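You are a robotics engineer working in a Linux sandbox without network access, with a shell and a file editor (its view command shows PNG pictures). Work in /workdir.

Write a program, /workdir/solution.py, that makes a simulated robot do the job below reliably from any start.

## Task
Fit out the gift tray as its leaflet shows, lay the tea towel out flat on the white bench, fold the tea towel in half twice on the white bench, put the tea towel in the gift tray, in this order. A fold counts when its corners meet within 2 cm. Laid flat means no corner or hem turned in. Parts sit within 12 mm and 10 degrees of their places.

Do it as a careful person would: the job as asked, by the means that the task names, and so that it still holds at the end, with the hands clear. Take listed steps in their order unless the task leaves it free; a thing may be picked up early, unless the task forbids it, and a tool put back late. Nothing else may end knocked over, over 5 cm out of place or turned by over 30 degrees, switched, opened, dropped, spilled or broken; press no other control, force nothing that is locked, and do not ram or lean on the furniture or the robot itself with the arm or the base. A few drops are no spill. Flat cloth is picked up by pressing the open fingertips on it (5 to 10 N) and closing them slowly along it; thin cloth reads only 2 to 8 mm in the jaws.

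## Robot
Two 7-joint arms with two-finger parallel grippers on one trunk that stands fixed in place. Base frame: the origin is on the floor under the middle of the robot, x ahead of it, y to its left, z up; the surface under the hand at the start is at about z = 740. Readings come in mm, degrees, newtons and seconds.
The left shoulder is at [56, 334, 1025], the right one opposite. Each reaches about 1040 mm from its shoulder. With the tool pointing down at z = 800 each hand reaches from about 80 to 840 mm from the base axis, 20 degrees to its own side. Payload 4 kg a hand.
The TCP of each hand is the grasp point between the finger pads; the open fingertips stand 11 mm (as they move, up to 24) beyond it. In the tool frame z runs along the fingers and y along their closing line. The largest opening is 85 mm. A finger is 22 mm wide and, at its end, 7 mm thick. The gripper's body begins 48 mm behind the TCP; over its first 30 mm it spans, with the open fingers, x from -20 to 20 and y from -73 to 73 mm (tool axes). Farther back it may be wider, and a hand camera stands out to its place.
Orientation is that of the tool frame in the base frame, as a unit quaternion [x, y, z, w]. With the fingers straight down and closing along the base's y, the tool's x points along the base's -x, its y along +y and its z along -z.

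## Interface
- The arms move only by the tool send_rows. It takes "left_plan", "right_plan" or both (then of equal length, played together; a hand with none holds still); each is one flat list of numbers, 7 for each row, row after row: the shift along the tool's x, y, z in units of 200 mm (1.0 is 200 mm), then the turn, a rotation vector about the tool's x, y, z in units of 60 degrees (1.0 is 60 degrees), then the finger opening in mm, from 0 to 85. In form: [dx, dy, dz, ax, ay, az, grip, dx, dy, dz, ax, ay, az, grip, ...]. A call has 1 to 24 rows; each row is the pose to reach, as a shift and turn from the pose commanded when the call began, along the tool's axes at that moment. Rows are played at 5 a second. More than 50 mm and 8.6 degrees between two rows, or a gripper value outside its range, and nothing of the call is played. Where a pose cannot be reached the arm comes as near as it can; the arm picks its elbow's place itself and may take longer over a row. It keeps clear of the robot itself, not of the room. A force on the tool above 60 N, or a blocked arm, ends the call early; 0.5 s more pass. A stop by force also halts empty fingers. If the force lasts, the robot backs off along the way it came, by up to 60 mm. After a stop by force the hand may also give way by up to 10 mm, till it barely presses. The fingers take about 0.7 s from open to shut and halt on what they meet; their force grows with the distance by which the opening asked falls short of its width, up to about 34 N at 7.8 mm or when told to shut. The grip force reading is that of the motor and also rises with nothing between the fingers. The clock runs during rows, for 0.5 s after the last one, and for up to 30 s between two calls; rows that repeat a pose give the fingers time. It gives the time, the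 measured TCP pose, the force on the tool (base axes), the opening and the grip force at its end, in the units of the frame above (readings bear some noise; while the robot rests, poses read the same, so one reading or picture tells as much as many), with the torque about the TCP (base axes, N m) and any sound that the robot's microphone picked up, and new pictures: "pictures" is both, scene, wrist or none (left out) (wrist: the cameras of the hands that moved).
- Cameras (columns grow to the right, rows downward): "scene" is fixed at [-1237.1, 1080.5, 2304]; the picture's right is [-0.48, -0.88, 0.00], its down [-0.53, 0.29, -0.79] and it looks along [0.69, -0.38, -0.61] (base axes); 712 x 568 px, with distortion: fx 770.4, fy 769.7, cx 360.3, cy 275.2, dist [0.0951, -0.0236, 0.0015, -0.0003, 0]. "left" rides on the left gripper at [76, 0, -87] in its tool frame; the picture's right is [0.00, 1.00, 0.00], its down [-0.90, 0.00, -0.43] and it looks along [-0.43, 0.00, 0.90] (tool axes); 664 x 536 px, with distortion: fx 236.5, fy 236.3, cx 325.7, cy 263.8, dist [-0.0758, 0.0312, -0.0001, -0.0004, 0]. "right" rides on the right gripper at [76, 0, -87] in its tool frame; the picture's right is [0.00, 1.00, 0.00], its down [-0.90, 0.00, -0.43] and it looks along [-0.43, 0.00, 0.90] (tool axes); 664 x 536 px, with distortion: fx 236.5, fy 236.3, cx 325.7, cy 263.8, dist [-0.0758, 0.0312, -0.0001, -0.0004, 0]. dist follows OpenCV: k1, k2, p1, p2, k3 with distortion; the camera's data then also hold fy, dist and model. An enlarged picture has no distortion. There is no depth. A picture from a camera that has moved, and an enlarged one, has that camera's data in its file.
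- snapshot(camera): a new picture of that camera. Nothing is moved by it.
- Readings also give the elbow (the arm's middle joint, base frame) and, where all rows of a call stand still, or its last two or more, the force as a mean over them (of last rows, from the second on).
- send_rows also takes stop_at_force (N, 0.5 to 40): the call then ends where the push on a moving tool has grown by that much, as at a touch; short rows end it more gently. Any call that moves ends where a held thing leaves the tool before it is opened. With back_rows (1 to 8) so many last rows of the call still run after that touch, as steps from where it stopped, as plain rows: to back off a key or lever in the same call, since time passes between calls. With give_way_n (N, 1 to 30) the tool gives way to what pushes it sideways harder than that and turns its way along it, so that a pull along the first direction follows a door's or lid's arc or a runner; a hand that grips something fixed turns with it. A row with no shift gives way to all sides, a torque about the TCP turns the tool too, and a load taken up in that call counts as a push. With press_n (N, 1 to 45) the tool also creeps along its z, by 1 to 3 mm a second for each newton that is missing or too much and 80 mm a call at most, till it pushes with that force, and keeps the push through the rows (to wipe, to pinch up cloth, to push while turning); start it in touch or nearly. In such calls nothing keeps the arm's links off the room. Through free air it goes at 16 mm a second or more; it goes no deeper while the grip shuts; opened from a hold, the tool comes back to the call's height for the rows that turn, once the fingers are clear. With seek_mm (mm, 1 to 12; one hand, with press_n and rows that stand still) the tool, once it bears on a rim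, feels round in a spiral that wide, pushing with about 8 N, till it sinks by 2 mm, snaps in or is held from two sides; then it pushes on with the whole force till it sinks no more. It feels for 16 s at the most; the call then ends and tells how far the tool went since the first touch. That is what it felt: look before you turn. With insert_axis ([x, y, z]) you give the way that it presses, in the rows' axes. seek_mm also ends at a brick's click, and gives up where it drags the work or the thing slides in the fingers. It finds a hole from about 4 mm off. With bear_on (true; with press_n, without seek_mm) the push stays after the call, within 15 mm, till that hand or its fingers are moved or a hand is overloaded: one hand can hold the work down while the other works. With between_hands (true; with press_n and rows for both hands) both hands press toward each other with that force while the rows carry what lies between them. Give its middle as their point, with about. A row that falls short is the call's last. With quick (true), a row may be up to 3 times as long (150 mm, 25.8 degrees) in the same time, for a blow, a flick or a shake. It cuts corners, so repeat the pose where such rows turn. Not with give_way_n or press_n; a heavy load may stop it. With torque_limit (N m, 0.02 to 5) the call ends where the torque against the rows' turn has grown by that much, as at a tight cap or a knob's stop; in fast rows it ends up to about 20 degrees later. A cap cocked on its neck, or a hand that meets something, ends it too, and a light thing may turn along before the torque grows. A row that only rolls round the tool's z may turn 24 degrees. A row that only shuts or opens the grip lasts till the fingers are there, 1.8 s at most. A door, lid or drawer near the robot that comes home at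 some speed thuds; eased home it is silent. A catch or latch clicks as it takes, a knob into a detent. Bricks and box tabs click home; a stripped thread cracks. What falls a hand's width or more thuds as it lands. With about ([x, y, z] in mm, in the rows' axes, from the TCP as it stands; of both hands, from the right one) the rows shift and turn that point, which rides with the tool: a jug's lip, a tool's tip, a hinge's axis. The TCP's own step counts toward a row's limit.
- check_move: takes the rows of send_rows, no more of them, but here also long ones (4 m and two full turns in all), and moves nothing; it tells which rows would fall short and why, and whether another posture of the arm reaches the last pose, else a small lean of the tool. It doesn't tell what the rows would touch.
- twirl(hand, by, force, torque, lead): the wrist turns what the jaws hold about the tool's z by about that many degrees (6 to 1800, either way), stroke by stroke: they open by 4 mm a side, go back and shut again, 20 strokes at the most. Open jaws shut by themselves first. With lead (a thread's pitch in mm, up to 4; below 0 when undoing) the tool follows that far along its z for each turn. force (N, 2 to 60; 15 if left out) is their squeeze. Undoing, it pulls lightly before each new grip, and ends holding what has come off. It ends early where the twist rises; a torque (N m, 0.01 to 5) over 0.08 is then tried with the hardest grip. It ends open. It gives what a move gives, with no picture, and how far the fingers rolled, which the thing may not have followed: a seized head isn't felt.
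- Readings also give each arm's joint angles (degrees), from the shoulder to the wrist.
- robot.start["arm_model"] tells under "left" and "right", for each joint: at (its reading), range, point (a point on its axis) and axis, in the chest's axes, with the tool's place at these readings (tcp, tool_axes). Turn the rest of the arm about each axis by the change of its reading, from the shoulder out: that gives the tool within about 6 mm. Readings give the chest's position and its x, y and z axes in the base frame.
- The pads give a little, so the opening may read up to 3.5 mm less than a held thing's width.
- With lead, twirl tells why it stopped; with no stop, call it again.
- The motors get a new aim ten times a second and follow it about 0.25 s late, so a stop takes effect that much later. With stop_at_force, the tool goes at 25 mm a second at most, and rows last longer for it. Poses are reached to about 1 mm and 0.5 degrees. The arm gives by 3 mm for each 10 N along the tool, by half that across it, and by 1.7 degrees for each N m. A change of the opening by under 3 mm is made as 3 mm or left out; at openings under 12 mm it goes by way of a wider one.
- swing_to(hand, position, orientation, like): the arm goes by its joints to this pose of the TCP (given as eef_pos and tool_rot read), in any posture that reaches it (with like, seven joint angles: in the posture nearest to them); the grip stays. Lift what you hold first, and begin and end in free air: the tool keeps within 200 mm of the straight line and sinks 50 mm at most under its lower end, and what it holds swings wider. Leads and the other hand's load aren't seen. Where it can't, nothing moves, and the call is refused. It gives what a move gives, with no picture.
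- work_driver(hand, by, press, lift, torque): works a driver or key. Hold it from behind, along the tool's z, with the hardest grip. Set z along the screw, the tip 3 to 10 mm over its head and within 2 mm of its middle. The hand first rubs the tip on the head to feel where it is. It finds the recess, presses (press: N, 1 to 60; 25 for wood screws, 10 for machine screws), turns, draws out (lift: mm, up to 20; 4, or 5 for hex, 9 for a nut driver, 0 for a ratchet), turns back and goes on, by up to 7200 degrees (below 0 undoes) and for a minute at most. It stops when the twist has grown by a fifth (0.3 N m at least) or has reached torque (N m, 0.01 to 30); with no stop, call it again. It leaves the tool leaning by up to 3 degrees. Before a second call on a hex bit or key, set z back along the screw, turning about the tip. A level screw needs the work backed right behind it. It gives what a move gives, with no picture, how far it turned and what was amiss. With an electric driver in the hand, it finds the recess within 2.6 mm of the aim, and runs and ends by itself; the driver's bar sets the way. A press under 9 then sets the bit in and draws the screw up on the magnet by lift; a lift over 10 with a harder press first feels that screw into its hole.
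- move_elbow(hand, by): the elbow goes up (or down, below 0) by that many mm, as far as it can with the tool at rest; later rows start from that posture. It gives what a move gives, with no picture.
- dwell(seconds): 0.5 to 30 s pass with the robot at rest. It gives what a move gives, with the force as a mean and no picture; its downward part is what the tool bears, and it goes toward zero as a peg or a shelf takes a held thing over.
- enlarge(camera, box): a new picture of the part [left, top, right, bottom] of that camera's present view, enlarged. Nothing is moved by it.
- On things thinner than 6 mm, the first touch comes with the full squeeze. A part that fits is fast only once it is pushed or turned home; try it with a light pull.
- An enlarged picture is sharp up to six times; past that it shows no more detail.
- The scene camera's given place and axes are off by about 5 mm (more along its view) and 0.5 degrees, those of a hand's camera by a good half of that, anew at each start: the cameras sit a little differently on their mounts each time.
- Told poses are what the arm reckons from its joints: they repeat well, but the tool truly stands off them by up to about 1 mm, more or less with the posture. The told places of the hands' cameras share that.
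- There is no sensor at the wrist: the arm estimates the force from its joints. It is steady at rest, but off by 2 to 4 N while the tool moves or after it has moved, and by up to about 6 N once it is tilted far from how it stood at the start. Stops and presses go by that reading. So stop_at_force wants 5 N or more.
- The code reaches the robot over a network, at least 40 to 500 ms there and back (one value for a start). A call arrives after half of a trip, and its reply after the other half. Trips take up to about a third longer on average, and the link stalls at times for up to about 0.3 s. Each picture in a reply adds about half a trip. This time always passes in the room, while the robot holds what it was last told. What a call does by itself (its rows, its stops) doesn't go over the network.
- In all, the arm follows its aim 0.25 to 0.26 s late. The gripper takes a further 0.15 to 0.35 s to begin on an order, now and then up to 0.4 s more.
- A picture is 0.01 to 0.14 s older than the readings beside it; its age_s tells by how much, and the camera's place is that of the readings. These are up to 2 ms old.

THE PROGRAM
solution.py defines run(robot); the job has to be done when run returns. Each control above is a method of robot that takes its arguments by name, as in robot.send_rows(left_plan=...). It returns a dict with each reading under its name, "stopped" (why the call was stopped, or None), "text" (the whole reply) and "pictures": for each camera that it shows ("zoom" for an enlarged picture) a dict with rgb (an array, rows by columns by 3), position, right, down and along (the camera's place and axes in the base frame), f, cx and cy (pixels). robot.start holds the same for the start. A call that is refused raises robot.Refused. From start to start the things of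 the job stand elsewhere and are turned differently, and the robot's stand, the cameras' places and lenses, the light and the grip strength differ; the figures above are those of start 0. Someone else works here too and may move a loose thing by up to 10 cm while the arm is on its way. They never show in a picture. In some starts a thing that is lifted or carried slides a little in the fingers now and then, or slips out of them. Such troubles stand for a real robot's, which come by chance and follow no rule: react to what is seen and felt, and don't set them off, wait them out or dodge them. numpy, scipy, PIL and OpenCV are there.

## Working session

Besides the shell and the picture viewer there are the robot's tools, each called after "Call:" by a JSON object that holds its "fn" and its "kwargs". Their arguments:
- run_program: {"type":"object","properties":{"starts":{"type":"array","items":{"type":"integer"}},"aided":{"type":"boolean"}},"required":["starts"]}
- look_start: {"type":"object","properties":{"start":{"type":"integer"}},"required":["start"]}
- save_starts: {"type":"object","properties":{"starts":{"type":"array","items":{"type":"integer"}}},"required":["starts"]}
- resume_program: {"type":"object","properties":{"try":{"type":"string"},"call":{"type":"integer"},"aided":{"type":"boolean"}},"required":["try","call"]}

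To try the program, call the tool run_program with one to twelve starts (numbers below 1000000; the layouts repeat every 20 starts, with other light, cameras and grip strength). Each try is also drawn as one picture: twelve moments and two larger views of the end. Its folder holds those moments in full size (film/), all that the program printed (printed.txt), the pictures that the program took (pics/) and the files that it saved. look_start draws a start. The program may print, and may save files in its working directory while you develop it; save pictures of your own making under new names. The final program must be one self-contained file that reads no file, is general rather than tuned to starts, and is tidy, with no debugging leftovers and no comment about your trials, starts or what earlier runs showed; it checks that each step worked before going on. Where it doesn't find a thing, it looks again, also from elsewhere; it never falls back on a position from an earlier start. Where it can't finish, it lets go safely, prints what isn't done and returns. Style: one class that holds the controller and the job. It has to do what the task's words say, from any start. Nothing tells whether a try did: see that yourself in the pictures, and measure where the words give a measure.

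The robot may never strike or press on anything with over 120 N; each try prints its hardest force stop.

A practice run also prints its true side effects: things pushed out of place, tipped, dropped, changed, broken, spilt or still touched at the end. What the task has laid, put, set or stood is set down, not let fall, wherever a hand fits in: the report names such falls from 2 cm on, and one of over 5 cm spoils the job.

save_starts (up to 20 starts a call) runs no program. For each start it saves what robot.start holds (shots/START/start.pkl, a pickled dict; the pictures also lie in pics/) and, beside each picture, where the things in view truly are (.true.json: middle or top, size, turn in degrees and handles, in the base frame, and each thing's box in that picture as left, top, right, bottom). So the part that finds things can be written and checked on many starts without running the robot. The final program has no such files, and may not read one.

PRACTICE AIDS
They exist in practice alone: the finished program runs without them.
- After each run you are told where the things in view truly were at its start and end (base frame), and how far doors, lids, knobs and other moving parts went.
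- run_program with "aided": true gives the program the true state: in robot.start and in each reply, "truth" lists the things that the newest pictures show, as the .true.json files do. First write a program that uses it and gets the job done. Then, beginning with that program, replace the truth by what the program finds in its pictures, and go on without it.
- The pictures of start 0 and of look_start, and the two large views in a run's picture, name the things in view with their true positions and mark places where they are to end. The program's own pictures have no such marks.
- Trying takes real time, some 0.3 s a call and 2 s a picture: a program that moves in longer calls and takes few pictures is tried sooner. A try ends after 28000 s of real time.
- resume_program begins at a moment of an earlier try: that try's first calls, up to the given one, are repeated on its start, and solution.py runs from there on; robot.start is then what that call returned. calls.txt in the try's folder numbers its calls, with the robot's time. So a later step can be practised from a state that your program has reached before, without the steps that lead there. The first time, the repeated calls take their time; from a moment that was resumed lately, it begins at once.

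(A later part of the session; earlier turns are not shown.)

```bash
cd /workdir/dev; cat p/2tray.py; cat dbg.py f4.py mk.sh lk.py
```

```text
    # The tray and its parts

    def in_tray(self, x, y, z):
        return vec(self.tray + x * heading(self.skew) + y * heading(self.skew + 90), z)

    def survey(self):
        """Finds the tray, and with it the errors of the hands' cameras."""
        self.move({hand: [self.shifted(hand, vec(min(0, 430 - self.at[hand][0]), 0, max(0, 1080 - self.at[hand][2])))]
                   for hand in HANDS})
        self.swing('right', *PARKED['right'])
        self.swing('left', *camera_pose((480, 150), 1200, 180))
        self.search_tray()
        self.park('left')
        self.view(self.tray + (60, 0), 1130, hand='right')
        for hand in ('right', 'left'):
            views = [self.view(self.tray - 35 * heading(yaw), 1075, yaw, VIEW, hand) for yaw in (270, 180, 90)]
            fix, centre, angle, count = calibrate(views, self.tray, self.skew)
            if count > 45:
                self.fix[hand], self.tray, self.skew = fix, centre, angle
            if hand == 'right':
                self.park(hand)

    def park(self, hand):
        here = self.tip(hand)
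        self.go(hand, self.shifted(hand, UP * max(0, 900 - here[2])), (*PARKED[hand], 85))

    def search_tray(self):
        for place in ((480, 60), (520, -120), (450, 300)):
            pic, places = self.view(place, 1200), raster((450, place[1] - 50), (300, 450), 4)
            contrast, centre, angle = best_rectangle(beige(tints(pic, places, RIM - 4, 0.6)), places,
                                                     (TRAY + 6, TRAY + 6), range(-40, 45, 5), 24, 2)
            if contrast > 0.5:
                self.tray, self.skew = centre, angle
                return
        raise Stuck("the gift tray wasn't found")

    def rim_seen(self, pic):
        """Measures the tray anew; tells whether it is in the picture."""
        centre, angle, points = fit_rim(pic, self.tray, self.skew, False)
        seen = np.bincount(points[:, 2].astype(int) % 2, minlength=2).min() > 2
        if seen:
            self.tray, self.skew = centre, angle
        return seen

    def view_tray(self):
        for yaw in (180, 150, 210):
            pic = self.view(self.in_tray(30, 40, 0)[:2], 1075, yaw + self.skew, VIEW)
            if self.rim_seen(pic):
                return pic
            self.search_tray()
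        raise Stuck("the gift tray's rim can't be measured")

    def overviews(self):
        """Wide pictures of the bench, the parts' side first, each with the places in it that a hand can get at."""
        for dx, dy in ((90, 680), (40, 250), (10, 560), (40, 800), (60, 0)):
            place = self.tray + (dx, dy)
            places = raster((self.tray[0] + 50, place[1]), (270, 390), 3)
            yield self.view(place, 1200), places, self.clear_of_leaflet(places)

    def clear_of_leaflet(self, places):
        x, y = np.moveaxis(places - self.tray, -1, 0)
        return (x < 90) | (y > 640) | (np.maximum(np.abs(x), np.abs(y)) < TRAY / 2 + 10)

    def carry(self, z, x, y):
        """Lifts the left hand's load to z and takes it over that place of the tray; tells whether it is still held."""
        here, goal = self.tip('left'), self.in_tray(x, y, z)
        way = [self.shifted('left', UP * 25), self.shifted('left', UP * (z - here[2]))]
        if here[1] > goal[1] + 300:
            way.append(pose((max(goal[0], 420), here[1] - 100, z), 180 + self.skew))
            way.append(pose((max(goal[0], 420), goal[1] + 200, z), 180 + self.skew))
        return self.go('left', *way, pose(goal, 180 + self.skew), rest=1) and self.width('left') > 1

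    def find_divider(self):
        for pic, places, allowed in self.overviews():
            contrast, centre, angle = best_rectangle(purple(tints(pic, places, PART_TOP - 7, 0.6)) & allowed, places, (255, 8),
                                                     range(-90, 90, 3), 10, 10)
            for _ in range(2 * (contrast > 0.45)):
                pic = self.view(centre - 35 * heading(180 + angle), 1075, 180 + angle, VIEW)
                guess, (centre, angle, length) = centre, fit_divider(pic, centre, angle)
                if abs(length - DIVIDER) < 10 and np.linalg.norm(centre - guess) < 15:
                    return centre, wrapped(angle, 0, 180)
        raise Stuck("the divider wasn't found standing")

    def take(self, top, axes, depth, opening, thickness):
        """Grips the thing whose top has that middle; tells whether it is in the fingers."""
        grasp = top + (depth - TIP) * axes[:, 2]
        self.go('left', (grasp - 45 * axes[:, 2], axes, opening), rest=2)
        if self.go('left', (grasp, axes), step=15, rest=1, stop_at_force=12):
            self.play({'left': [self.shifted('left', 0, max(0, thickness - 10))] * 3})
            if abs(self.width('left') - thickness) < 2.5:
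                return True
        self.let_go('left', opening)
        return False

    def divider_seated(self):
        slot = self.in_tray(0, SLOT, 0)[:2]
        centre, angle, length = fit_divider(self.view_tray(), slot, self.skew)
        return length > 230 and abs((centre - slot) @ heading(self.skew + 90)) < 6 and abs(angle - self.skew) < 3

    def seat_divider(self, offset):
        """Presses the divider, held that far from its middle, down lightly and jiggles it into its slots."""
        yaw = 180 + self.skew
        middle, k = self.in_tray(offset, SLOT, 800), np.arange(10)
        self.go('left', pose(middle, yaw), rest=2)
        self.play({'left': [self.shifted('left', 0)] * 6}, press_n=6)
        for size in (1, 1.7, 2.4, 3, 3, 4, 5, 6):
            if self.tip('left')[2] < 775 or self.width('left') < 1:
                break
            k += 10
            waves = size * np.sin(2 * np.pi * k[:, None] / (10, 6, 14))
            self.play({'left': [(vec(middle[:2] + wave[:2], self.at['left'][2]), downward(yaw + 0.3 * wave[2]), 0)
                                for wave in waves]}, press_n=6)
        self.play({'left': [self.shifted('left', 0)] * 4}, press_n=10)

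    def fit_in_divider(self):
        for offset in (0, 45, -45, 20, 75, -75):
            centre, angle = self.find_divider()
            if not self.take(vec(centre + offset * heading(angle), PART_TOP), downward(180 + angle), 17, 13, 3):
                continue
            if self.carry(850, offset, SLOT):
                self.rim_seen(self.picture('left', WIDE))
                self.seat_divider(offset)
            self.let_go('left', 16)
            if self.divider_seated():
                return
        raise Stuck("the divider isn't in its slots")

    def measure_box(self, colour, centre, angle):
        """Looks closely at a box: the middle and the axes of its lid, or None."""
        best = (0.0, None)
        for turn in (0, 25, -25):
            yaw = wrapped(angle + turn, 180, 180)
            pic = self.view(centre + turn * heading(yaw + 90), 960, yaw, CLOSE)
            places = raster(centre, 130, 2)
            contrast, centre, angle = spot_box(pic, colour, places, PART_TOP, self.clear_of_leaflet(places))
            if contrast < 0.3 and turn:
                break
            middle, axes, share = fit_lid(pic, centre, angle, (BOXES[colour][0], BOX_WIDTH), PART_TOP)
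            if contrast > 0.3 and share > best[0] and axes[2, 2] > 0.75:
                best = (share, (middle, axes))
            if best[0] > 0.75:
                break
        return best[1]

    def find_box(self, colour):
        for pic, places, allowed in self.overviews():
            contrast, centre, angle = spot_box(pic, colour, places, PART_TOP, allowed)
            lid = contrast > 0.22 and self.measure_box(colour, centre, angle)
            if lid:
                return lid
        raise Stuck(f"the {colour} box wasn't found")

    def box_seated(self, colour):
        """Looks whether the box is at its place, and feels with a light press whether it is all the way down."""
        pic = self.view_tray()
        goal = self.in_tray(BOXES[colour][1], BOX_ROW, PART_TOP)
        contrast, centre, angle = spot_box(pic, colour, raster(goal[:2], 90, 2), PART_TOP)
        if contrast < 0.2 or np.linalg.norm(centre - goal[:2]) > 11:
            return False
        self.go('left', (*pose(goal + 40 * UP, 180 + self.skew), 0), rest=2)
        self.go('left', pose(goal + UP, 180 + self.skew), step=12, stop_at_force=12)
        return self.tip('left')[2] < PART_TOP + 4

    def lower_box(self, colour):
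        """Lowers the held box where the bay has most room for it and slides it to its place."""
        _, place, entry = BOXES[colour]
        yaw = 180 + self.skew
        for dx, dy in ((0, 0), (-4, -1), (4, -1), (0, -3), (-8, 0), (8, 0)):
            self.go('left', pose(self.in_tray(entry[0] + dx, entry[1] + dy, 828), yaw), rest=1)
            if self.go('left', pose(self.in_tray(entry[0] + dx, entry[1] + dy, 788), yaw), step=12, stop_at_force=12):
                return self.go('left', pose(self.in_tray(entry[0] + dx, BOX_ROW, 788), yaw),
                               pose(self.in_tray(place, BOX_ROW, 788), yaw), step=10)
            self.go('left', self.shifted('left', UP * (830 - self.tip('left')[2])))
        self.go('left', pose(self.in_tray(0, -40, 830), yaw))
        self.go('left', pose(self.in_tray(0, -40, 774), yaw), step=12, stop_at_force=12)

    def fit_in_box(self, colour):
        for _ in range(6):
            middle, lid = self.find_box(colour)
            yaw = wrapped(bearing(lid[:, 0]), 180, 180)
            lean = np.degrees(np.arcsin(-lid[:2, 2] @ heading(yaw)))
            beside_divider = np.linalg.norm((middle - self.in_tray(0, BOX_ROW, 0))[:2] / (150, 30)) < 1
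            if beside_divider and middle[2] < PART_TOP + 5:
                return self.box_seated(colour)
            depth = min(13, middle[2] - PART_TOP) if beside_divider else 13
            roll = np.degrees(np.arcsin(lid[:2, 2] @ heading(yaw + 90)))
            if not self.take(middle, downward(yaw, lean * (abs(lean) > 3.5), roll * (abs(roll) > 10)), depth, 62, BOX_WIDTH):
                continue
            if self.carry(855, *BOXES[colour][2]):
                self.rim_seen(self.picture('left', WIDE))
                self.lower_box(colour)
            self.let_go('left', 56)
            if self.box_seated(colour):
                return True
        return False

import pickle, time, sys
np.set_printoptions(precision=1, suppress=True, linewidth=200)
LOG = open('log.txt', 'w')
_print = print
def print(*a):
    _print(*a, file=LOG, flush=True)
SHORT = {'purple card divider': 'div', 'pink notelet box': 'pink', 'blue seal box': 'blue', 'yellow peg box': 'yellow', 'gift tray': 'tray', 'tea towel': 'towel', 'gift set leaflet': 'leaflet', 'gift parts board': 'board'}
class Spy:
    def __init__(self, robot):
        self.r = robot; self.start = robot.start; self.Refused = robot.Refused; self.truth = {}; self.n = 0; self.tag = ''; self.calls = 0; self.job = None; self.t = 0
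        self.take(robot.start)
    def take(self, r):
        self.t = r.get('t', self.t)
        for t in r.get('truth') or []:
            if 'centre' in t:
                o = self.truth.get(t['name'])
                if o and t['name'] != 'tea towel' and (np.linalg.norm(np.subtract(o['centre'], t['centre'])) > 2.5 or abs(o['tilt'] - t['tilt']) > 2):
                    print('      [%s %s y%d t%d]' % (SHORT.get(t['name']), np.array(t['centre'], int), t['yaw'], t['tilt']))
                self.truth[t['name']] = t
    def __getattr__(self, name):
        f = getattr(self.r, name)
        def call(**k):
            try: r = f(**k)
            except self.Refused as e:
                print('   refused', name, str(e)[:200]); raise
            self.take(r); self.calls += 1
            if time.time() - T0 > LIMIT: print("TIME UP"); raise SystemExit
            if r.get('stopped'): print('   #%d stopped:' % self.calls, r['stopped'][:110].split("; the comm")[0][8:])
            for cam, p in (r.get('pictures') or {}).items():
                self.n += 1
                q = dict(p); q['rgb'] = cv2.imencode('.jpg', np.ascontiguousarray(p['rgb']), [cv2.IMWRITE_JPEG_QUALITY, 98, cv2.IMWRITE_JPEG_SAMPLING_FACTOR, cv2.IMWRITE_JPEG_SAMPLING_FACTOR_444])[1]
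                keep = {a: b for a, b in vars(self.job).items() if a not in ('robot', 'reply')}
                pickle.dump(dict(pic=q, truth=dict(self.truth), tag=self.tag, args=k, job=keep, call=self.calls), open('cap%03d_%s.pkl' % (self.n, self.tag), 'wb'))
            return r
        return call
def brief(x):
    if isinstance(x, (tuple, list)): return '(' + ' '.join(brief(y) for y in x) + ')'
    if isinstance(x, dict): return '{..}' if 'rgb' in x or len(x) > 4 else '{' + ' '.join('%s:%s' % (k[0], brief(v)) for k, v in x.items()) + '}'
    if isinstance(x, np.ndarray): return str(x) if x.size < 5 else 'R(y%.1f t%.0f)' % (bearing(x[:, 0]), np.degrees(np.arccos(min(1, abs(x[2, 2]))))) if x.shape == (3, 3) else str(x.round().astype(int).tolist()) if x.size <= 12 else 'arr'
    if isinstance(x, (float, np.floating)): return '%.1f' % x
    return str(x)[:60]
class Dbg(GiftJob):
    def __init__(self, robot):
        super().__init__(Spy(robot)); self.robot.job = self
    def true(self, name): return self.robot.truth.get(name)
    def picture(self, hand, box=None):
        f = sys._getframe(1)
        while f.f_code.co_name in ('view', '<listcomp>', 'traced', 'overviews'): f = f.f_back
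        self.robot.tag = f.f_code.co_name.replace('_', '')
        return super().picture(hand, box)
    def scene(self, tag):
        self.robot.tag = tag; self.robot.snapshot(camera='scene')
    def show(self, tag, h):
        s = self.reply
        print('#%d' % self.robot.calls, tag, 't', s['t'], h[0], self.tip(h).round(1), 'F', s[h + '_wrist_force'], 'w', s[h + '_grip_width'], 'gf', s[h + '_grasp_force'])
    def play(self, paths, **o):
        ok = super().play(paths, **o)
        if not ok and not self.reply['stopped']:
            for h, p in paths.items(): print('   #%d short' % self.robot.calls, h, self.at[h].round(), 'for', p[-1][0].round(), np.round(self.reply[h + '_joint angles']))
        return ok
    def corners(self):
        t = self.true('tea towel')
        if not t: return
        c = np.array(t['own_corners'])
        print('     true', c.astype(int).tolist(), t['lies_open'], 'top', t['top_z'])
        return c
def trace(*names):
    for n in names:
        def make(n):
            f = getattr(Dbg, n)
            def traced(self, *a, **k):
                r = f(self, *a, **k)
                print('#%d t%d' % (self.robot.calls, self.robot.t), n, brief(a)[:110], '->', brief(r)[:150], *(('tray', self.tray, brief(self.skew)) if n in ('rim_seen', 'survey') else ()))
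                return r
            setattr(Dbg, n, traced)
        make(n)
T0, LIMIT = time.time(), 2400
trace('survey', 'take', 'divider_seated', 'fit_in_box', 'put_down')
def pairs(c): return [int(np.linalg.norm(c[i] - c[j])) for i, j in ((0, 1), (3, 2), (0, 3), (1, 2), (0, 2), (1, 3))]
class T(Dbg):
    def tc(self): return np.array(self.true('tea towel')['own_corners']) - self.spot(0, 0)
    def look(self, hand='left', leaflet=False):
        cloth, stripes = super().look(hand, leaflet); m, s, a, g = oblong(cloth); t = self.true('tea towel'); c = self.tc()
        if hand == 'right': print('#%d t%d lookR' % (self.robot.calls, self.robot.t), *(('foot', self.foot * (100, 1)) if leaflet else ()))
        else: print('#%d t%d look' % (self.robot.calls, self.robot.t), s.astype(int), 'a%.0f g%.0f' % (a, g), [int(extent(p)) for p in stripes[:2]],
              '|', t['lies_open'], str(c.astype(int).tolist() if min(pairs(c)) > 40 else pairs(c)).replace(' ', ''))
        return cloth, stripes
    def pinch(self, spots, opening=46):
        c = self.tc()[:, :2]; say = []
        for h, (p, yaw) in spots.items():
            p = p - self.spot(0, 0)[:2]; d = np.linalg.norm(c - p, axis=1); say += [h[0], p.astype(int), 'y%d c%d:%d' % (yaw, d.argmin(), d.min())]
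        try: return super().pinch(spots, opening)
        finally: print('#%d   pinch' % self.robot.calls, *say, 'w', [self.width(h) for h in spots], 'apart %d' % self.apart())
    def stretch(self, b):
        a = self.apart(); r = super().stretch(b); print('      stretch %d -> %d' % (a, r), self.pulls); return r
    def towel(self):
        self.measure_bench(); print('bench', self.edge - self.tray[0], self.board)
        cloth = self.spread(); print('FLAT')
        cloth = self.fold_once(cloth); print('FOLD1')
        cloth = self.fold_again(cloth); print('FOLD2')
        self.stow(cloth); self.park('right'); self.view_tray(); print('STOWED', pairs(self.tc()), (self.tc() + self.spot(0, 0) - vec(self.tray, 744)).astype(int).tolist())
def run(robot):
    j = T(robot)
    try:
        j.survey()
        j.fit_in_divider()
        for c in BOXES: j.fit_in_box(c)
    except Stuck as e: print('STUCK', e)
    tr = j.true('gift tray')
    print('END t', j.robot.t, tr['yaw'], *[(SHORT[n], (np.array(j.true(n)['centre']) - tr['centre']).astype(int).tolist(), j.true(n)['tilt']) for n in list(SHORT)[:4]])
    try: j.towel()
    except Stuck as e: print('STUCK', e)
    except SystemExit: pass
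#!/bin/bash
cd /workdir/dev; cat p/[0-8]*.py dbg.py "$@" > ../solution.py; python3 -c "compile(open('../solution.py').read(),'s','exec')"
import sys
from caps import *
ims=[];lab=[]
D=sum([caps(p+'/cap*look*') for p in sys.argv[1].split(',')],[])
if len(sys.argv)>2: D=eval('D'+sys.argv[2]) if sys.argv[2][0]=='[' else [d for d in D if d['call'] in eval(sys.argv[2])]
cols=int(sys.argv[3]) if len(sys.argv)>3 else 5
for d in D:
    q=pic_of(d); j=d['job']; P=raster((j['edge']+190,j['side']+300),(190,298),1.5)
    cl,st=towel_in(q,P,P[...,0]<j['edge']+np.polyval(j['foot'],P[...,1]-j['side'])+4); im=ortho(q,P,743).copy()
    def px(p): return tuple(int(v) for v in np.round((p-P[0,0])/1.5)[::-1])
    if len(cl):
        m=np.zeros(P.shape[:2],bool); m[tuple(np.round((cl-P[0,0])/1.5).astype(int).T)]=1; im[m&~ndimage.binary_erosion(m)]=(255,0,0)
    for c in d['truth']['tea towel']['own_corners']: cv2.circle(im,px(vec(c[:2])),4,(0,120,255),1)
    ims.append(im[::-1,::-1]); lab.append(name(d)[3:].split('/')[0]+' #%d'%d['call'])
sheet(ims[:30],cols,1600//cols,labels=lab)
```

```bash
cd /workdir; ls runs/043_start0; for k in 0 4 5; do echo "=== $k"; sed -n '/^END/,$p' runs/043_start$k/log.txt | cut -c1-220 | head -70; done
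```

```text
calls.txt
cap001_searchtray.pkl
cap002_survey.pkl
cap003_survey.pkl
cap004_survey.pkl
cap005_survey.pkl
cap006_survey.pkl
cap007_survey.pkl
cap008_survey.pkl
cap009_finddivider.pkl
cap010_finddivider.pkl
cap011_fitindivider.pkl
cap012_viewtray.pkl
cap013_findbox.pkl
cap014_measurebox.pkl
cap015_fitinbox.pkl
cap016_viewtray.pkl
cap017_findbox.pkl
cap018_measurebox.pkl
cap019_fitinbox.pkl
cap020_viewtray.pkl
cap021_findbox.pkl
cap022_measurebox.pkl
cap023_fitinbox.pkl
cap024_viewtray.pkl
cap025_viewtray.pkl
cap026_measurebench.pkl
cap027_look.pkl
cap028_look.pkl
cap029_look.pkl
cap030_look.pkl
cap031_look.pkl
cap032_look.pkl
cap033_look.pkl
cap034_look.pkl
cap035_look.pkl
cap036_look.pkl
cap037_look.pkl
cap038_look.pkl
cap039_look.pkl
cap040_look.pkl
cap041_look.pkl
film
film.png
log.txt
pics
printed.txt
solution.py
=== 0
END t 207.6 -90.0 ('div', [0, 70, 10], 0) ('pink', [76, 106, 10], 0) ('blue', [-17, 105, 10], 0) ('yellow', [-91, 104, 10], 0)
bench -200.0 483.99999999999994
#97 t217 look [210 217] a0 g50 [81, 53] | 0.27 [[148,317,1],[80,188,1],[316,193,1],[224,365,1]]
#99   pinch l [119 197] y72 c1:40 w [4.4] apart 706
#103 t244 lookR foot [  0. 380.]
#107   pinch l [249 346] y137 c2:31 w [3.6] apart 846
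#111 t279 lookR
#115   pinch l [195 223] y203 c1:38 w [4.0] apart 727
#119 t312 lookR
#123   pinch l [204 224] y116 c0:26 w [6.1] apart 726
#127 t343 lookR
#129   pinch r [160 206] y216 c2:42 w [3.1] apart 380
      stretch 375 -> 408 [-0.3  0.5  1.3  1.8  2.1  3.2]
#139 t376 lookR
   #140 short right [ 366.  208. 1042.] for [337. 219. 772.] [ 44.  62. -92.  37.  74. 112. -85.]
#140   pinch r [105 162] y164 c1:14 w [46.4] apart 396
   #141 short right [ 366.  208. 1049.] for [ 366.  208. 1132.] [ 44.  61. -88.  35.  71. 111. -84.]
   #142 short right [ 364.  209. 1038.] for [339. 227. 772.] [ 43.  62. -90.  38.  72. 111. -86.]
#142   pinch r [108 170] y164 c1:20 w [58.4] apart 394
   #143 short right [ 363.  208. 1050.] for [ 364.  209. 1128.] [ 44.  61. -89.  36.  72. 112. -85.]
   #145 stopped: in row 16 (right hand): the arm was blocked (upper arm on something outside)
#147 t399 put_down () -> None
   #148 stopped: in row 3 (right hand): the arm was blocked (upper arm on something outside)
#151 t407 look [266 197] a-7 g63 [136, 67] | 0.3 [[200,288,11],[118,178,2],[300,74,1],[141,289,10]]
#153   pinch l [ 85 189] y175 c1:34 w [3.1] apart 622
#157 t432 lookR foot [  0. 380.]
   #158 stopped: in row 16 (right hand): the arm was blocked (upper arm on something outside)
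#161   pinch l [149 185] y133 c3:41 w [0.8] apart 599
#164   pinch l [154 191] y133 c3:46 w [3.6] apart 604
#168 t484 lookR
   #169 stopped: in row 16 (right hand): the arm was blocked (upper arm on something outside)
#172   pinch l [242 244] y154 c2:20 w [2.7] apart 662
#176 t516 lookR
#178   pinch r [ 99 222] y205 c3:42 w [2.7] apart 372
      stretch 365 -> 414 [-0.5  0.1 -0.   0.3  0.7  1.1  1.   3.1]
#190 t548 lookR
#192   pinch r [118 152] y162 c0:42 w [8.4] apart 316
      stretch 311 -> 352 [-0.8 -0.6  0.1  0.2  1.2  1.3  3. ]
   #202 stopped: in row 15 (right hand): the arm was blocked (upper arm on something outside)
   #208 stopped: in row 3 (right hand): the arm was blocked (upper arm on something outside)
#208 t587 put_down () -> None
   #209 stopped: in row 3 (right hand): the arm was blocked (upper arm on something outside)
STUCK the tea towel isn't on the bench
=== 4
END t 558.5 -89.0 ('div', [0, 79, 10], 0) ('pink', [41, 102, 14], 90) ('blue', [-11, 2, 10], 0) ('yellow', [-64, 107, 14], 90)
bench -197.0 475.99999999999994
#302 t568 look [ 84 184] a0 g40 [22, 22] | 0.26 [[303,316,1],[209,208,1],[413,163,40],[382,343,3]]
#304   pinch l [269 184] y91 c1:64 w [6.4] apart 702
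#308 t596 lookR foot [  8.  380.8]
#313   pinch l [107 396] y275 c0:37 w [2.8] apart 903
#317 t633 lookR
#321   pinch l [203 249] y206 c1:36 w [4.4] apart 758
#325 t668 lookR
#329   pinch l [158 240] y103 c3:18 w [3.2] apart 748
#333 t705 lookR
#335   pinch r [190 209] y212 c2:42 w [2.3] apart 378
      stretch 374 -> 407 [-0.6 -0.3  0.7  1.2  2.1  3.4]
#345 t735 lookR
#347   pinch r [124 185] y156 c1:37 w [2.8] apart 281
      stretch 277 -> 302 [1.1 1.2 2.1 2.9 4.6]
#361 t780 put_down () -> None
STUCK the tea towel isn't on the bench
=== 5
END t 273.1 -90.0 ('div', [-1, 70, 10], 0) ('pink', [75, 104, 10], 0) ('blue', [-52, 177, 10], 90) ('yellow', [-92, 104, 10], 0)
bench -199.0 478.0
#152 t283 look [ 87 180] a0 g48 [29, 24] | 0.26 [[282,319,1],[206,198,1],[429,194,5],[363,360,1]]
#154   pinch l [246 202] y251 c1:40 w [3.6] apart 714
#158 t303 lookR foot [  0. 380.]
#162   pinch l [236 382] y130 c3:31 w [3.1] apart 880
#166 t336 lookR
#170   pinch l [158 392] y141 c1:39 w [7.6] apart 884
#174 t363 lookR
#178   pinch l [159 379] y169 c2:32 w [8.1] apart 873
#182 t389 lookR
#184   pinch r [165 222] y248 c2:42 w [3.1] apart 365
      stretch 360 -> 409 [2.5 2.8 2.  2.6 2.9 3.1 4.4 5.9]
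#196 t420 lookR
#198   pinch r [107 200] y163 c1:32 w [3.6] apart 275
      stretch 269 -> 294 [1.5 2.4 2.6 2.7 5.3]
#212 t456 put_down () -> None
STUCK the tea towel isn't on the bench
```

```bash
cd /workdir; for k in 1 2 3 6; do echo "=== $k"; sed -n '/^END/,$p' runs/043_start$k/log.txt | cut -c1-170 | head -70; done
```

```text
=== 1
END t 320.6 -90.0 ('div', [0, 71, 10], 0) ('pink', [77, 105, 10], 0) ('blue', [-16, 105, 10], 0) ('yellow', [-92, 105, 10], 0)
bench -200.0 484.0
#133 t330 look [115 193] a0 g42 [31, 24] | 0.26 [[248,310,1],[173,187,1],[394,195,24],[309,341,1]]
#135   pinch l [214 191] y243 c1:41 w [4.4] apart 648
#139 t357 lookR foot [ 20. 344.]
#143   pinch l [213 223] y220 c3:39 w [2.8] apart 679
#147 t391 lookR
#149   pinch r [128 188] y233 c1:38 w [3.2] apart 401
      stretch 395 -> 452 [1.1 2.2 1.5 1.3 1.3 2.9 3.4 3.6 4. ]
#162 t432 lookR
#164   pinch r [131 196] y331 c2:40 w [0.0] apart 307
#167   pinch r [135 203] y331 c2:47 w [2.3] apart 298
      stretch 294 -> 319 [0.6 1.3 1.1 3.3 4.6]
#178 t485 look [223 283] a0 g165 [217, 44] | 0.4 [[64,166,1],[235,58,12],[-54,55,1],[-10,371,12]]
   #179 short left [224. 288. 877.] for [187. 307. 774.] [ 22.   0.   7. 145.   0.  37. -14.]
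   #179 short right [387. -22. 861.] for [382.  54. 775.] [ 39.  28. -17. 113.  39.  36. -85.]
#183 t496 look [182 338] a41 g130 [217, 44] | 0.4 [[64,166,1],[235,58,12],[-54,54,1],[-10,371,12]]
#185   pinch l [39 42] y86 c2:95 w [4.4] apart 553
#189 t523 lookR foot [ 21.  342.1]
#193   pinch l [169 235] y209 c0:40 w [2.3] apart 692
#197 t557 lookR
#199   pinch r [171 167] y310 c2:41 w [2.1] apart 420
      stretch 414 -> 463 [1.2 2.2 1.3 2.4 2.  2.3 2.8 4. ]
#211 t599 lookR
#213   pinch r [172 208] y153 c1:37 w [2.3] apart 293
      stretch 288 -> 313 [ 1.1 -0.1  1.4  1.5  2.7]
#224 t635 look [181 458] a27 g149 [247, 57] | 0.41 [[24,410,1],[-55,38,1],[233,0,21],[39,183,1]]
   #225 short left [225. 374. 872.] for [192. 414. 774.] [-54.   2. -40. 145.   4.  34.  10.]
   #225 short right [387. -46. 863.] for [382.  25. 775.] [ 49.  25.  -1. 117.  26.  30. -71.]
#229 t647 look [180 458] a27 g149 [247, 57] | 0.41 [[24,410,1],[-55,38,1],[233,0,21],[39,183,1]]
#231   pinch l [40 45] y84 c1:96 w [2.8] apart 555
#235 t675 lookR foot [ 21.  342.1]
#239   pinch l [219 257] y133 c0:39 w [3.9] apart 710
#243 t706 lookR
#245   pinch r [308 221] y236 c2:49 w [4.8] apart 392
      stretch 386 -> 443 [1.2 1.5 2.2 1.8 2.2 2.6 3.2 2.9 5.2]
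#258 t743 lookR
#260   pinch r [140 185] y155 c1:41 w [3.2] apart 307
      stretch 300 -> 333 [1.9 1.6 1.7 2.5 3.7 6.2]
#271 t781 look [181 375] a38 g131 [255, 55] | 0.45 [[-47,374,38],[-50,22,1],[237,13,7],[-13,207,-1]]
   #272 short left [222. 297. 873.] for [187. 315. 774.] [-61.  10. -79. 145.  17.  37. -32.]
   #272 short right [403. -46. 863.] for [399.  25. 775.] [ 68.  27.  27. 116.  -1.  28. -44.]
#276 t794 look [235 309] a0 g172 [255, 55] | 0.45 [[-47,374,38],[-50,22,1],[237,13,7],[-13,207,-1]]
#278   pinch l [39 38] y88 c1:91 w [2.8] apart 547
#282 t823 lookR foot [ 21.  342.1]
#286   pinch l [191 259] y201 c0:42 w [6.9] apart 711
#290 t859 lookR
#294   pinch l [254 271] y157 c2:42 w [3.9] apart 721
#298 t890 lookR
TIME UP
=== 2
END t 189.7 -90.0 ('div', [0, 70, 10], 0) ('pink', [76, 105, 10], 0) ('blue', [-18, 105, 10], 0) ('yellow', [-94, 104, 10], 0)
bench -198.0 466.0
#100 t200 look [184 214] a0 g47 [64, 39] | 0.27 [[178,326,1],[101,198,1],[331,217,1],[222,361,1]]
#102   pinch l [144 213] y252 c1:45 w [4.0] apart 767
#106 t223 lookR foot [ -2.  381.8]
#110   pinch l [285 337] y151 c3:37 w [2.3] apart 882
#114 t253 lookR
#118   pinch l [173 237] y122 c1:28 w [7.2] apart 786
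#122 t281 lookR
#126   pinch l [193 282] y138 c3:40 w [3.6] apart 827
#130 t314 lookR
#132   pinch r [179 195] y218 c2:41 w [2.9] apart 389
      stretch 385 -> 442 [0.1 0.7 0.9 1.5 2.  1.9 2.4 2.5 3.2]
#145 t345 lookR
   #146 short right [297. 316. 960.] for [273. 407. 773.] [ 63.  58. -34.  35.  34.  88. -61.]
#146   pinch r [ 96 306] y227 c3:41 w [46.4] apart 334
   #148 short right [ 296.  322. 1035.] for [280. 402. 773.] [ 70.  61. -31.  10.  34. 104. -51.]
#148   pinch r [102 301] y227 c3:48 w [58.4] apart 374
   #149 short right [ 296.  321. 1046.] for [ 296.  322. 1125.] [ 72.  63. -30.   2.  35. 109. -48.]
#153 t367 put_down () -> None
#157 t374 look [325 148] a-30 g72 [143, 108] | 0.24 [[224,246,6],[207,159,1],[329,69,1],[145,177,1]]
#159   pinch l [131 222] y260 c3:47 w [11.6] apart 775
#163 t396 lookR foot [ -2.  381.8]
#167   pinch l [212 318] y214 c2:39 w [7.5] apart 863
#171 t424 lookR
#173   pinch r [260 207] y213 c0:41 w [10.4] apart 392
      stretch 388 -> 437 [-0.3  0.4  1.   1.   1.9  1.6  1.9  3.4]
#185 t450 lookR
#187   pinch r [162 181] y162 c3:42 w [3.2] apart 299
      stretch 293 -> 326 [0.1 0.4 1.  1.5 2.6 3.6]
#198 t485 look [244 400] a0 g59 [413, 54] | 0.85 [[249,30,1],[184,444,4],[-47,411,-68],[-60,54,1]]
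#204 t502 look [310 409] a0 g101 [422, 196] | 0.86 [[323,20,1],[201,429,4],[-49,382,-31],[12,-6,4]]
#206   pinch l [195 388] y196 c1:42 r [299  53] y191 c0:41 w [2.9, 2.3] apart 348
      stretch 343 -> 352 [-0.1  1.9  4.9]
#214 t535 look [189 432] a0 g12 [430, 48] | 0.8 [[-13,23,2],[-15,413,5],[192,441,6],[177,9,3]]
      [div [401  38 765] y-92 t0]
      [pink [480  69 765] y-92 t0]
      [blue [387  72 765] y88 t0]
      [yellow [309  76 765] y-93 t0]
      [tray [398 -32 755] y-92 t0]
#220 t552 look [215 432] a-4 g25 [431, 54] | 0.81 [[-15,35,2],[13,436,14],[228,436,5],[176,8,3]]
#222   pinch l [205 401] y169 c2:42 r [160  45] y174 c3:40 w [7.2, 4.8] apart 349
   #223 stopped: in row 3 (left hand): the held thing left the tool
#227 t575 put_down () -> None
STUCK the tea towel isn't laid flat
=== 3
END t 190.5 -90.0 ('div', [0, 70, 10], 0) ('pink', [77, 105, 10], 0) ('blue', [-16, 105, 10], 0) ('yellow', [-92, 105, 10], 0)
bench -198.0 472.0
#100 t199 look [112 203] a0 g55 [39, 32] | 0.27 [[277,356,1],[172,262,1],[407,235,14],[329,391,16]]
#102   pinch l [225 243] y249 c1:56 w [7.6] apart 838
#106 t225 lookR foot [ 13.  371.3]
#110   pinch l [317 402] y156 c3:38 w [2.8] apart 992
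#114 t260 lookR
#116   pinch r [ 76 196] y284 c1:42 w [3.6] apart 403
      stretch 398 -> 447 [0.2 0.6 0.  0.6 0.7 1.1 1.6 2.7]
#128 t295 lookR
#130   pinch r [189 148] y257 c2:44 w [1.5] apart 332
      stretch 326 -> 383 [-0.2 -0.2 -0.2  0.6  1.   1.2  1.3  1.2  2.5]
#144 t329 look [238 345] a0 g123 [296, 75] | 0.6 [[105,233,1],[106,1,1],[254,190,4],[-81,380,-69]]
   #145 short left [418. 333. 774.] for [418. 333. 774.] [  1.  34.   3. 123.  -3.  23.   4.]
   #145 short right [333. 165. 788.] for [333. 164. 775.] [  54.   52.  -29.   89.   57.   53. -112.]
   #146 short left [418. 334. 854.] for [418. 333. 854.] [  2.  23.   4. 119.  -2.  38.   3.]
   #146 short right [334. 163. 854.] for [333. 165. 868.] [  52.   46.  -34.   87.   52.   60. -106.]
#149 t340 look [238 345] a0 g123 [296, 72] | 0.6 [[105,233,1],[106,1,1],[254,190,4],[-82,381,-69]]
   #150 stopped: in row 18 (left hand): the force on the tool passed its limit at 60 N (the readings are from after the
#150   pinch l [36 16] y71 c1:72 w [46.3] apart 648
      [yellow [294 122 782] y-97 t49]
      [div [365  96 765] y-90 t0]
      [pink [442 131 765] y-90 t0]
      [blue [349 129 765] y90 t0]
      [yellow [278 126 782] y-95 t49]
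      [tray [365  25 755] y-90 t0]
#153   pinch l [43 13] y71 c1:64 w [0.0] apart 641
      [div [381  89 765] y-91 t0]
      [pink [458 123 765] y-91 t0]
      [blue [366 123 765] y89 t0]
      [yellow [295 121 782] y-96 t49]
      [tray [381  18 755] y-91 t0]
#156 t358 put_down () -> None
#159 t363 look [238 345] a0 g124 [296, 76] | 0.6 [[105,233,1],[106,3,1],[254,190,4],[-81,381,-69]]
   #160 stopped: in row 18 (left hand): the force on the tool passed its limit at 60 N (the readings are from after the
#160   pinch l [36 17] y72 c1:71 w [46.1] apart 647
      [yellow [290 121 781] y-101 t72]
   #162 stopped: in row 3 (left hand): the force on the tool passed its limit at 60 N (the readings are from after the 
#162   pinch l [44 15] y72 c1:63 w [58.8] apart 643
      [div [375  92 765] y-90 t0]
      [pink [452 126 765] y-90 t0]
      [blue [360 125 765] y90 t0]
      [yellow [278 124 776] y-107 t90]
      [tray [375  21 755] y-90 t0]
#165 t376 put_down () -> None
#168 t381 look [238 346] a0 g124 [296, 75] | 0.6 [[105,233,1],[106,3,1],[254,190,4],[-81,381,-69]]
   #169 short left [221. 163. 790.] for [217. 164. 773.] [ 50.  31. -19. 137.  44.  33.  -2.]
#169   pinch l [36 17] y72 c1:71 w [49.1] apart 646
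      [div [380  89 765] y-91 t0]
      [pink [457 123 765] y-91 t0]
      [blue [364 123 765] y89 t0]
      [yellow [284 122 776] y-104 t90]
      [tray [379  19 755] y-91 t0]
   #170 short left [222. 162. 864.] for [221. 163. 880.] [ 38.  20. -30. 131.  28.  49.  18.]
   #171 short left [226. 163. 788.] for [225. 162. 773.] [ 48.  31. -18. 137.  45.  32.  -0.]
#171   pinch l [44 14] y72 c1:63 w [60.3] apart 644
      [div [373  93 765] y-90 t0]
      [pink [449 128 765] y-90 t0]
      [blue [356 127 765] y90 t0]
      [yellow [279 124 776] y-106 t90]
      [tray [373  23 755] y-90 t0]
   #172 short left [228. 161. 863.] for [226. 163. 878.] [ 36.  20. -30. 130.  28.  48.  20.]
#174 t395 put_down () -> None
STUCK the tea towel isn't laid flat
=== 6
END t 193.0 -90.0 ('div', [-1, 70, 10], 0) ('pink', [75, 105, 10], 0) ('blue', [-18, 105, 10], 0) ('yellow', [-93, 105, 10], 0)
bench -198.0 482.0
#97 t201 look [103 173] a0 g43 [50, 33] | 0.24 [[277,331,1],[182,224,1],[397,183,17],[334,352,1]]
#99   pinch l [238 230] y77 c1:56 w [4.3] apart 687
#103 t223 lookR foot [-28.  441.2]
#107   pinch l [279 362] y150 c3:37 w [5.6] apart 815
      [div [372 -55 765] y-88 t0]
      [pink [445 -20 765] y93 t0]
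      [blue [352 -20 765] y-87 t0]
      [yellow [278 -23 765] y-88 t0]
      [tray [ 375 -125  755] y-88 t0]
#111 t251 lookR
#113   pinch r [103 191] y304 c1:42 w [3.2] apart 401
      stretch 396 -> 437 [0.1 0.8 0.9 1.2 2.5 2.6 3.8]
#124 t285 lookR
   #125 short right [249. 281. 898.] for [220. 327. 772.] [ 64.  55. -24.  50.  20.  78. -53.]
#125   pinch r [ 38 318] y220 c0:41 w [46.4] apart 285
   #127 short right [245. 287. 966.] for [226. 321. 772.] [ 63.  56. -36.  39.  29.  91. -54.]
#127   pinch r [ 43 312] y220 c0:48 w [58.3] apart 315
   #128 short right [ 245.  287. 1037.] for [ 245.  287. 1056.] [ 85.  58.  67.  25. -56. 110. -30.]
#132 t312 put_down () -> None
#135 t314 look [164 288] a42 g56 [144, 59] | 0.29 [[191,275,2],[251,35,8],[168,159,1],[145,237,43]]
#137   pinch l [245  75] y214 c1:40 w [8.8] apart 547
#141 t334 lookR foot [-29.  443.1]
#143   pinch r [168 167] y319 c3:38 w [3.6] apart 419
      stretch 414 -> 471 [0.2 0.1 0.5 0.7 0.5 1.1 1.4 2.  4.2]
#156 t372 lookR
#158   pinch r [ 88 214] y331 c0:41 w [2.9] apart 328
      stretch 323 -> 340 [0.8 1.  1.5 4.5]
#168 t410 look [250 444] a0 g26 [425, 36] | 0.96 [[-53,19,2],[-31,373,3],[229,457,4],[256,27,9]]
      [div [388 -53 765] y-90 t0]
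      [pink [466 -21 765] y90 t0]
      [blue [370 -18 765] y-89 t0]
      [yellow [296 -18 765] y-90 t0]
      [tray [ 388 -123  755] y-90 t0]
#174 t425 look [267 444] a-3 g22 [417, 49] | 0.96 [[-57,30,3],[11,391,2],[281,445,5],[257,25,6]]
#176   pinch l [258 410] y174 c2:42 r [237  64] y179 c3:44 w [3.6, 6.5] apart 335
      stretch 328 -> 337 [2.6 5.1 8.5]
#184 t456 look [220 459] a0 g71 [402, 29] | 0.8 [[231,55,1],[131,420,1],[-17,424,18],[-5,86,13]]
   #185 short left [317. 402. 874.] for [303. 444. 775.] [-37.   5. -16. 145. -12.  17.  32.]
   #185 short right [382. -50. 859.] for [374.  20. 774.] [ 55.  30.  21. 106. -14.  46. -28.]
#189 t467 look [220 459] a0 g71 [400, 30] | 0.8 [[231,55,1],[131,420,1],[-17,424,18],[-5,86,13]]
#191   pinch l [153 415] y193 c1:22 r [206  91] y187 c0:43 w [4.9, 0.4] apart 327
#194   pinch r [205  99] y187 c0:46 w [7.2] apart 310
      stretch 306 -> 307 [4.3 7.6]
#201 t512 look [214 460] a0 g39 [422, 36] | 0.82 [[-7,44,2],[-29,426,9],[180,473,1],[220,44,2]]
   #202 short left [333. 466. 831.] for [333. 465. 775.] [-65.  22. -33. 145.  16.   0.  20.]
   #202 short right [389.  20. 800.] for [389.  20. 774.] [ 70.  45.  38.  99. -35.  49. -16.]
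STUCK the tea towel isn't laid flat
```

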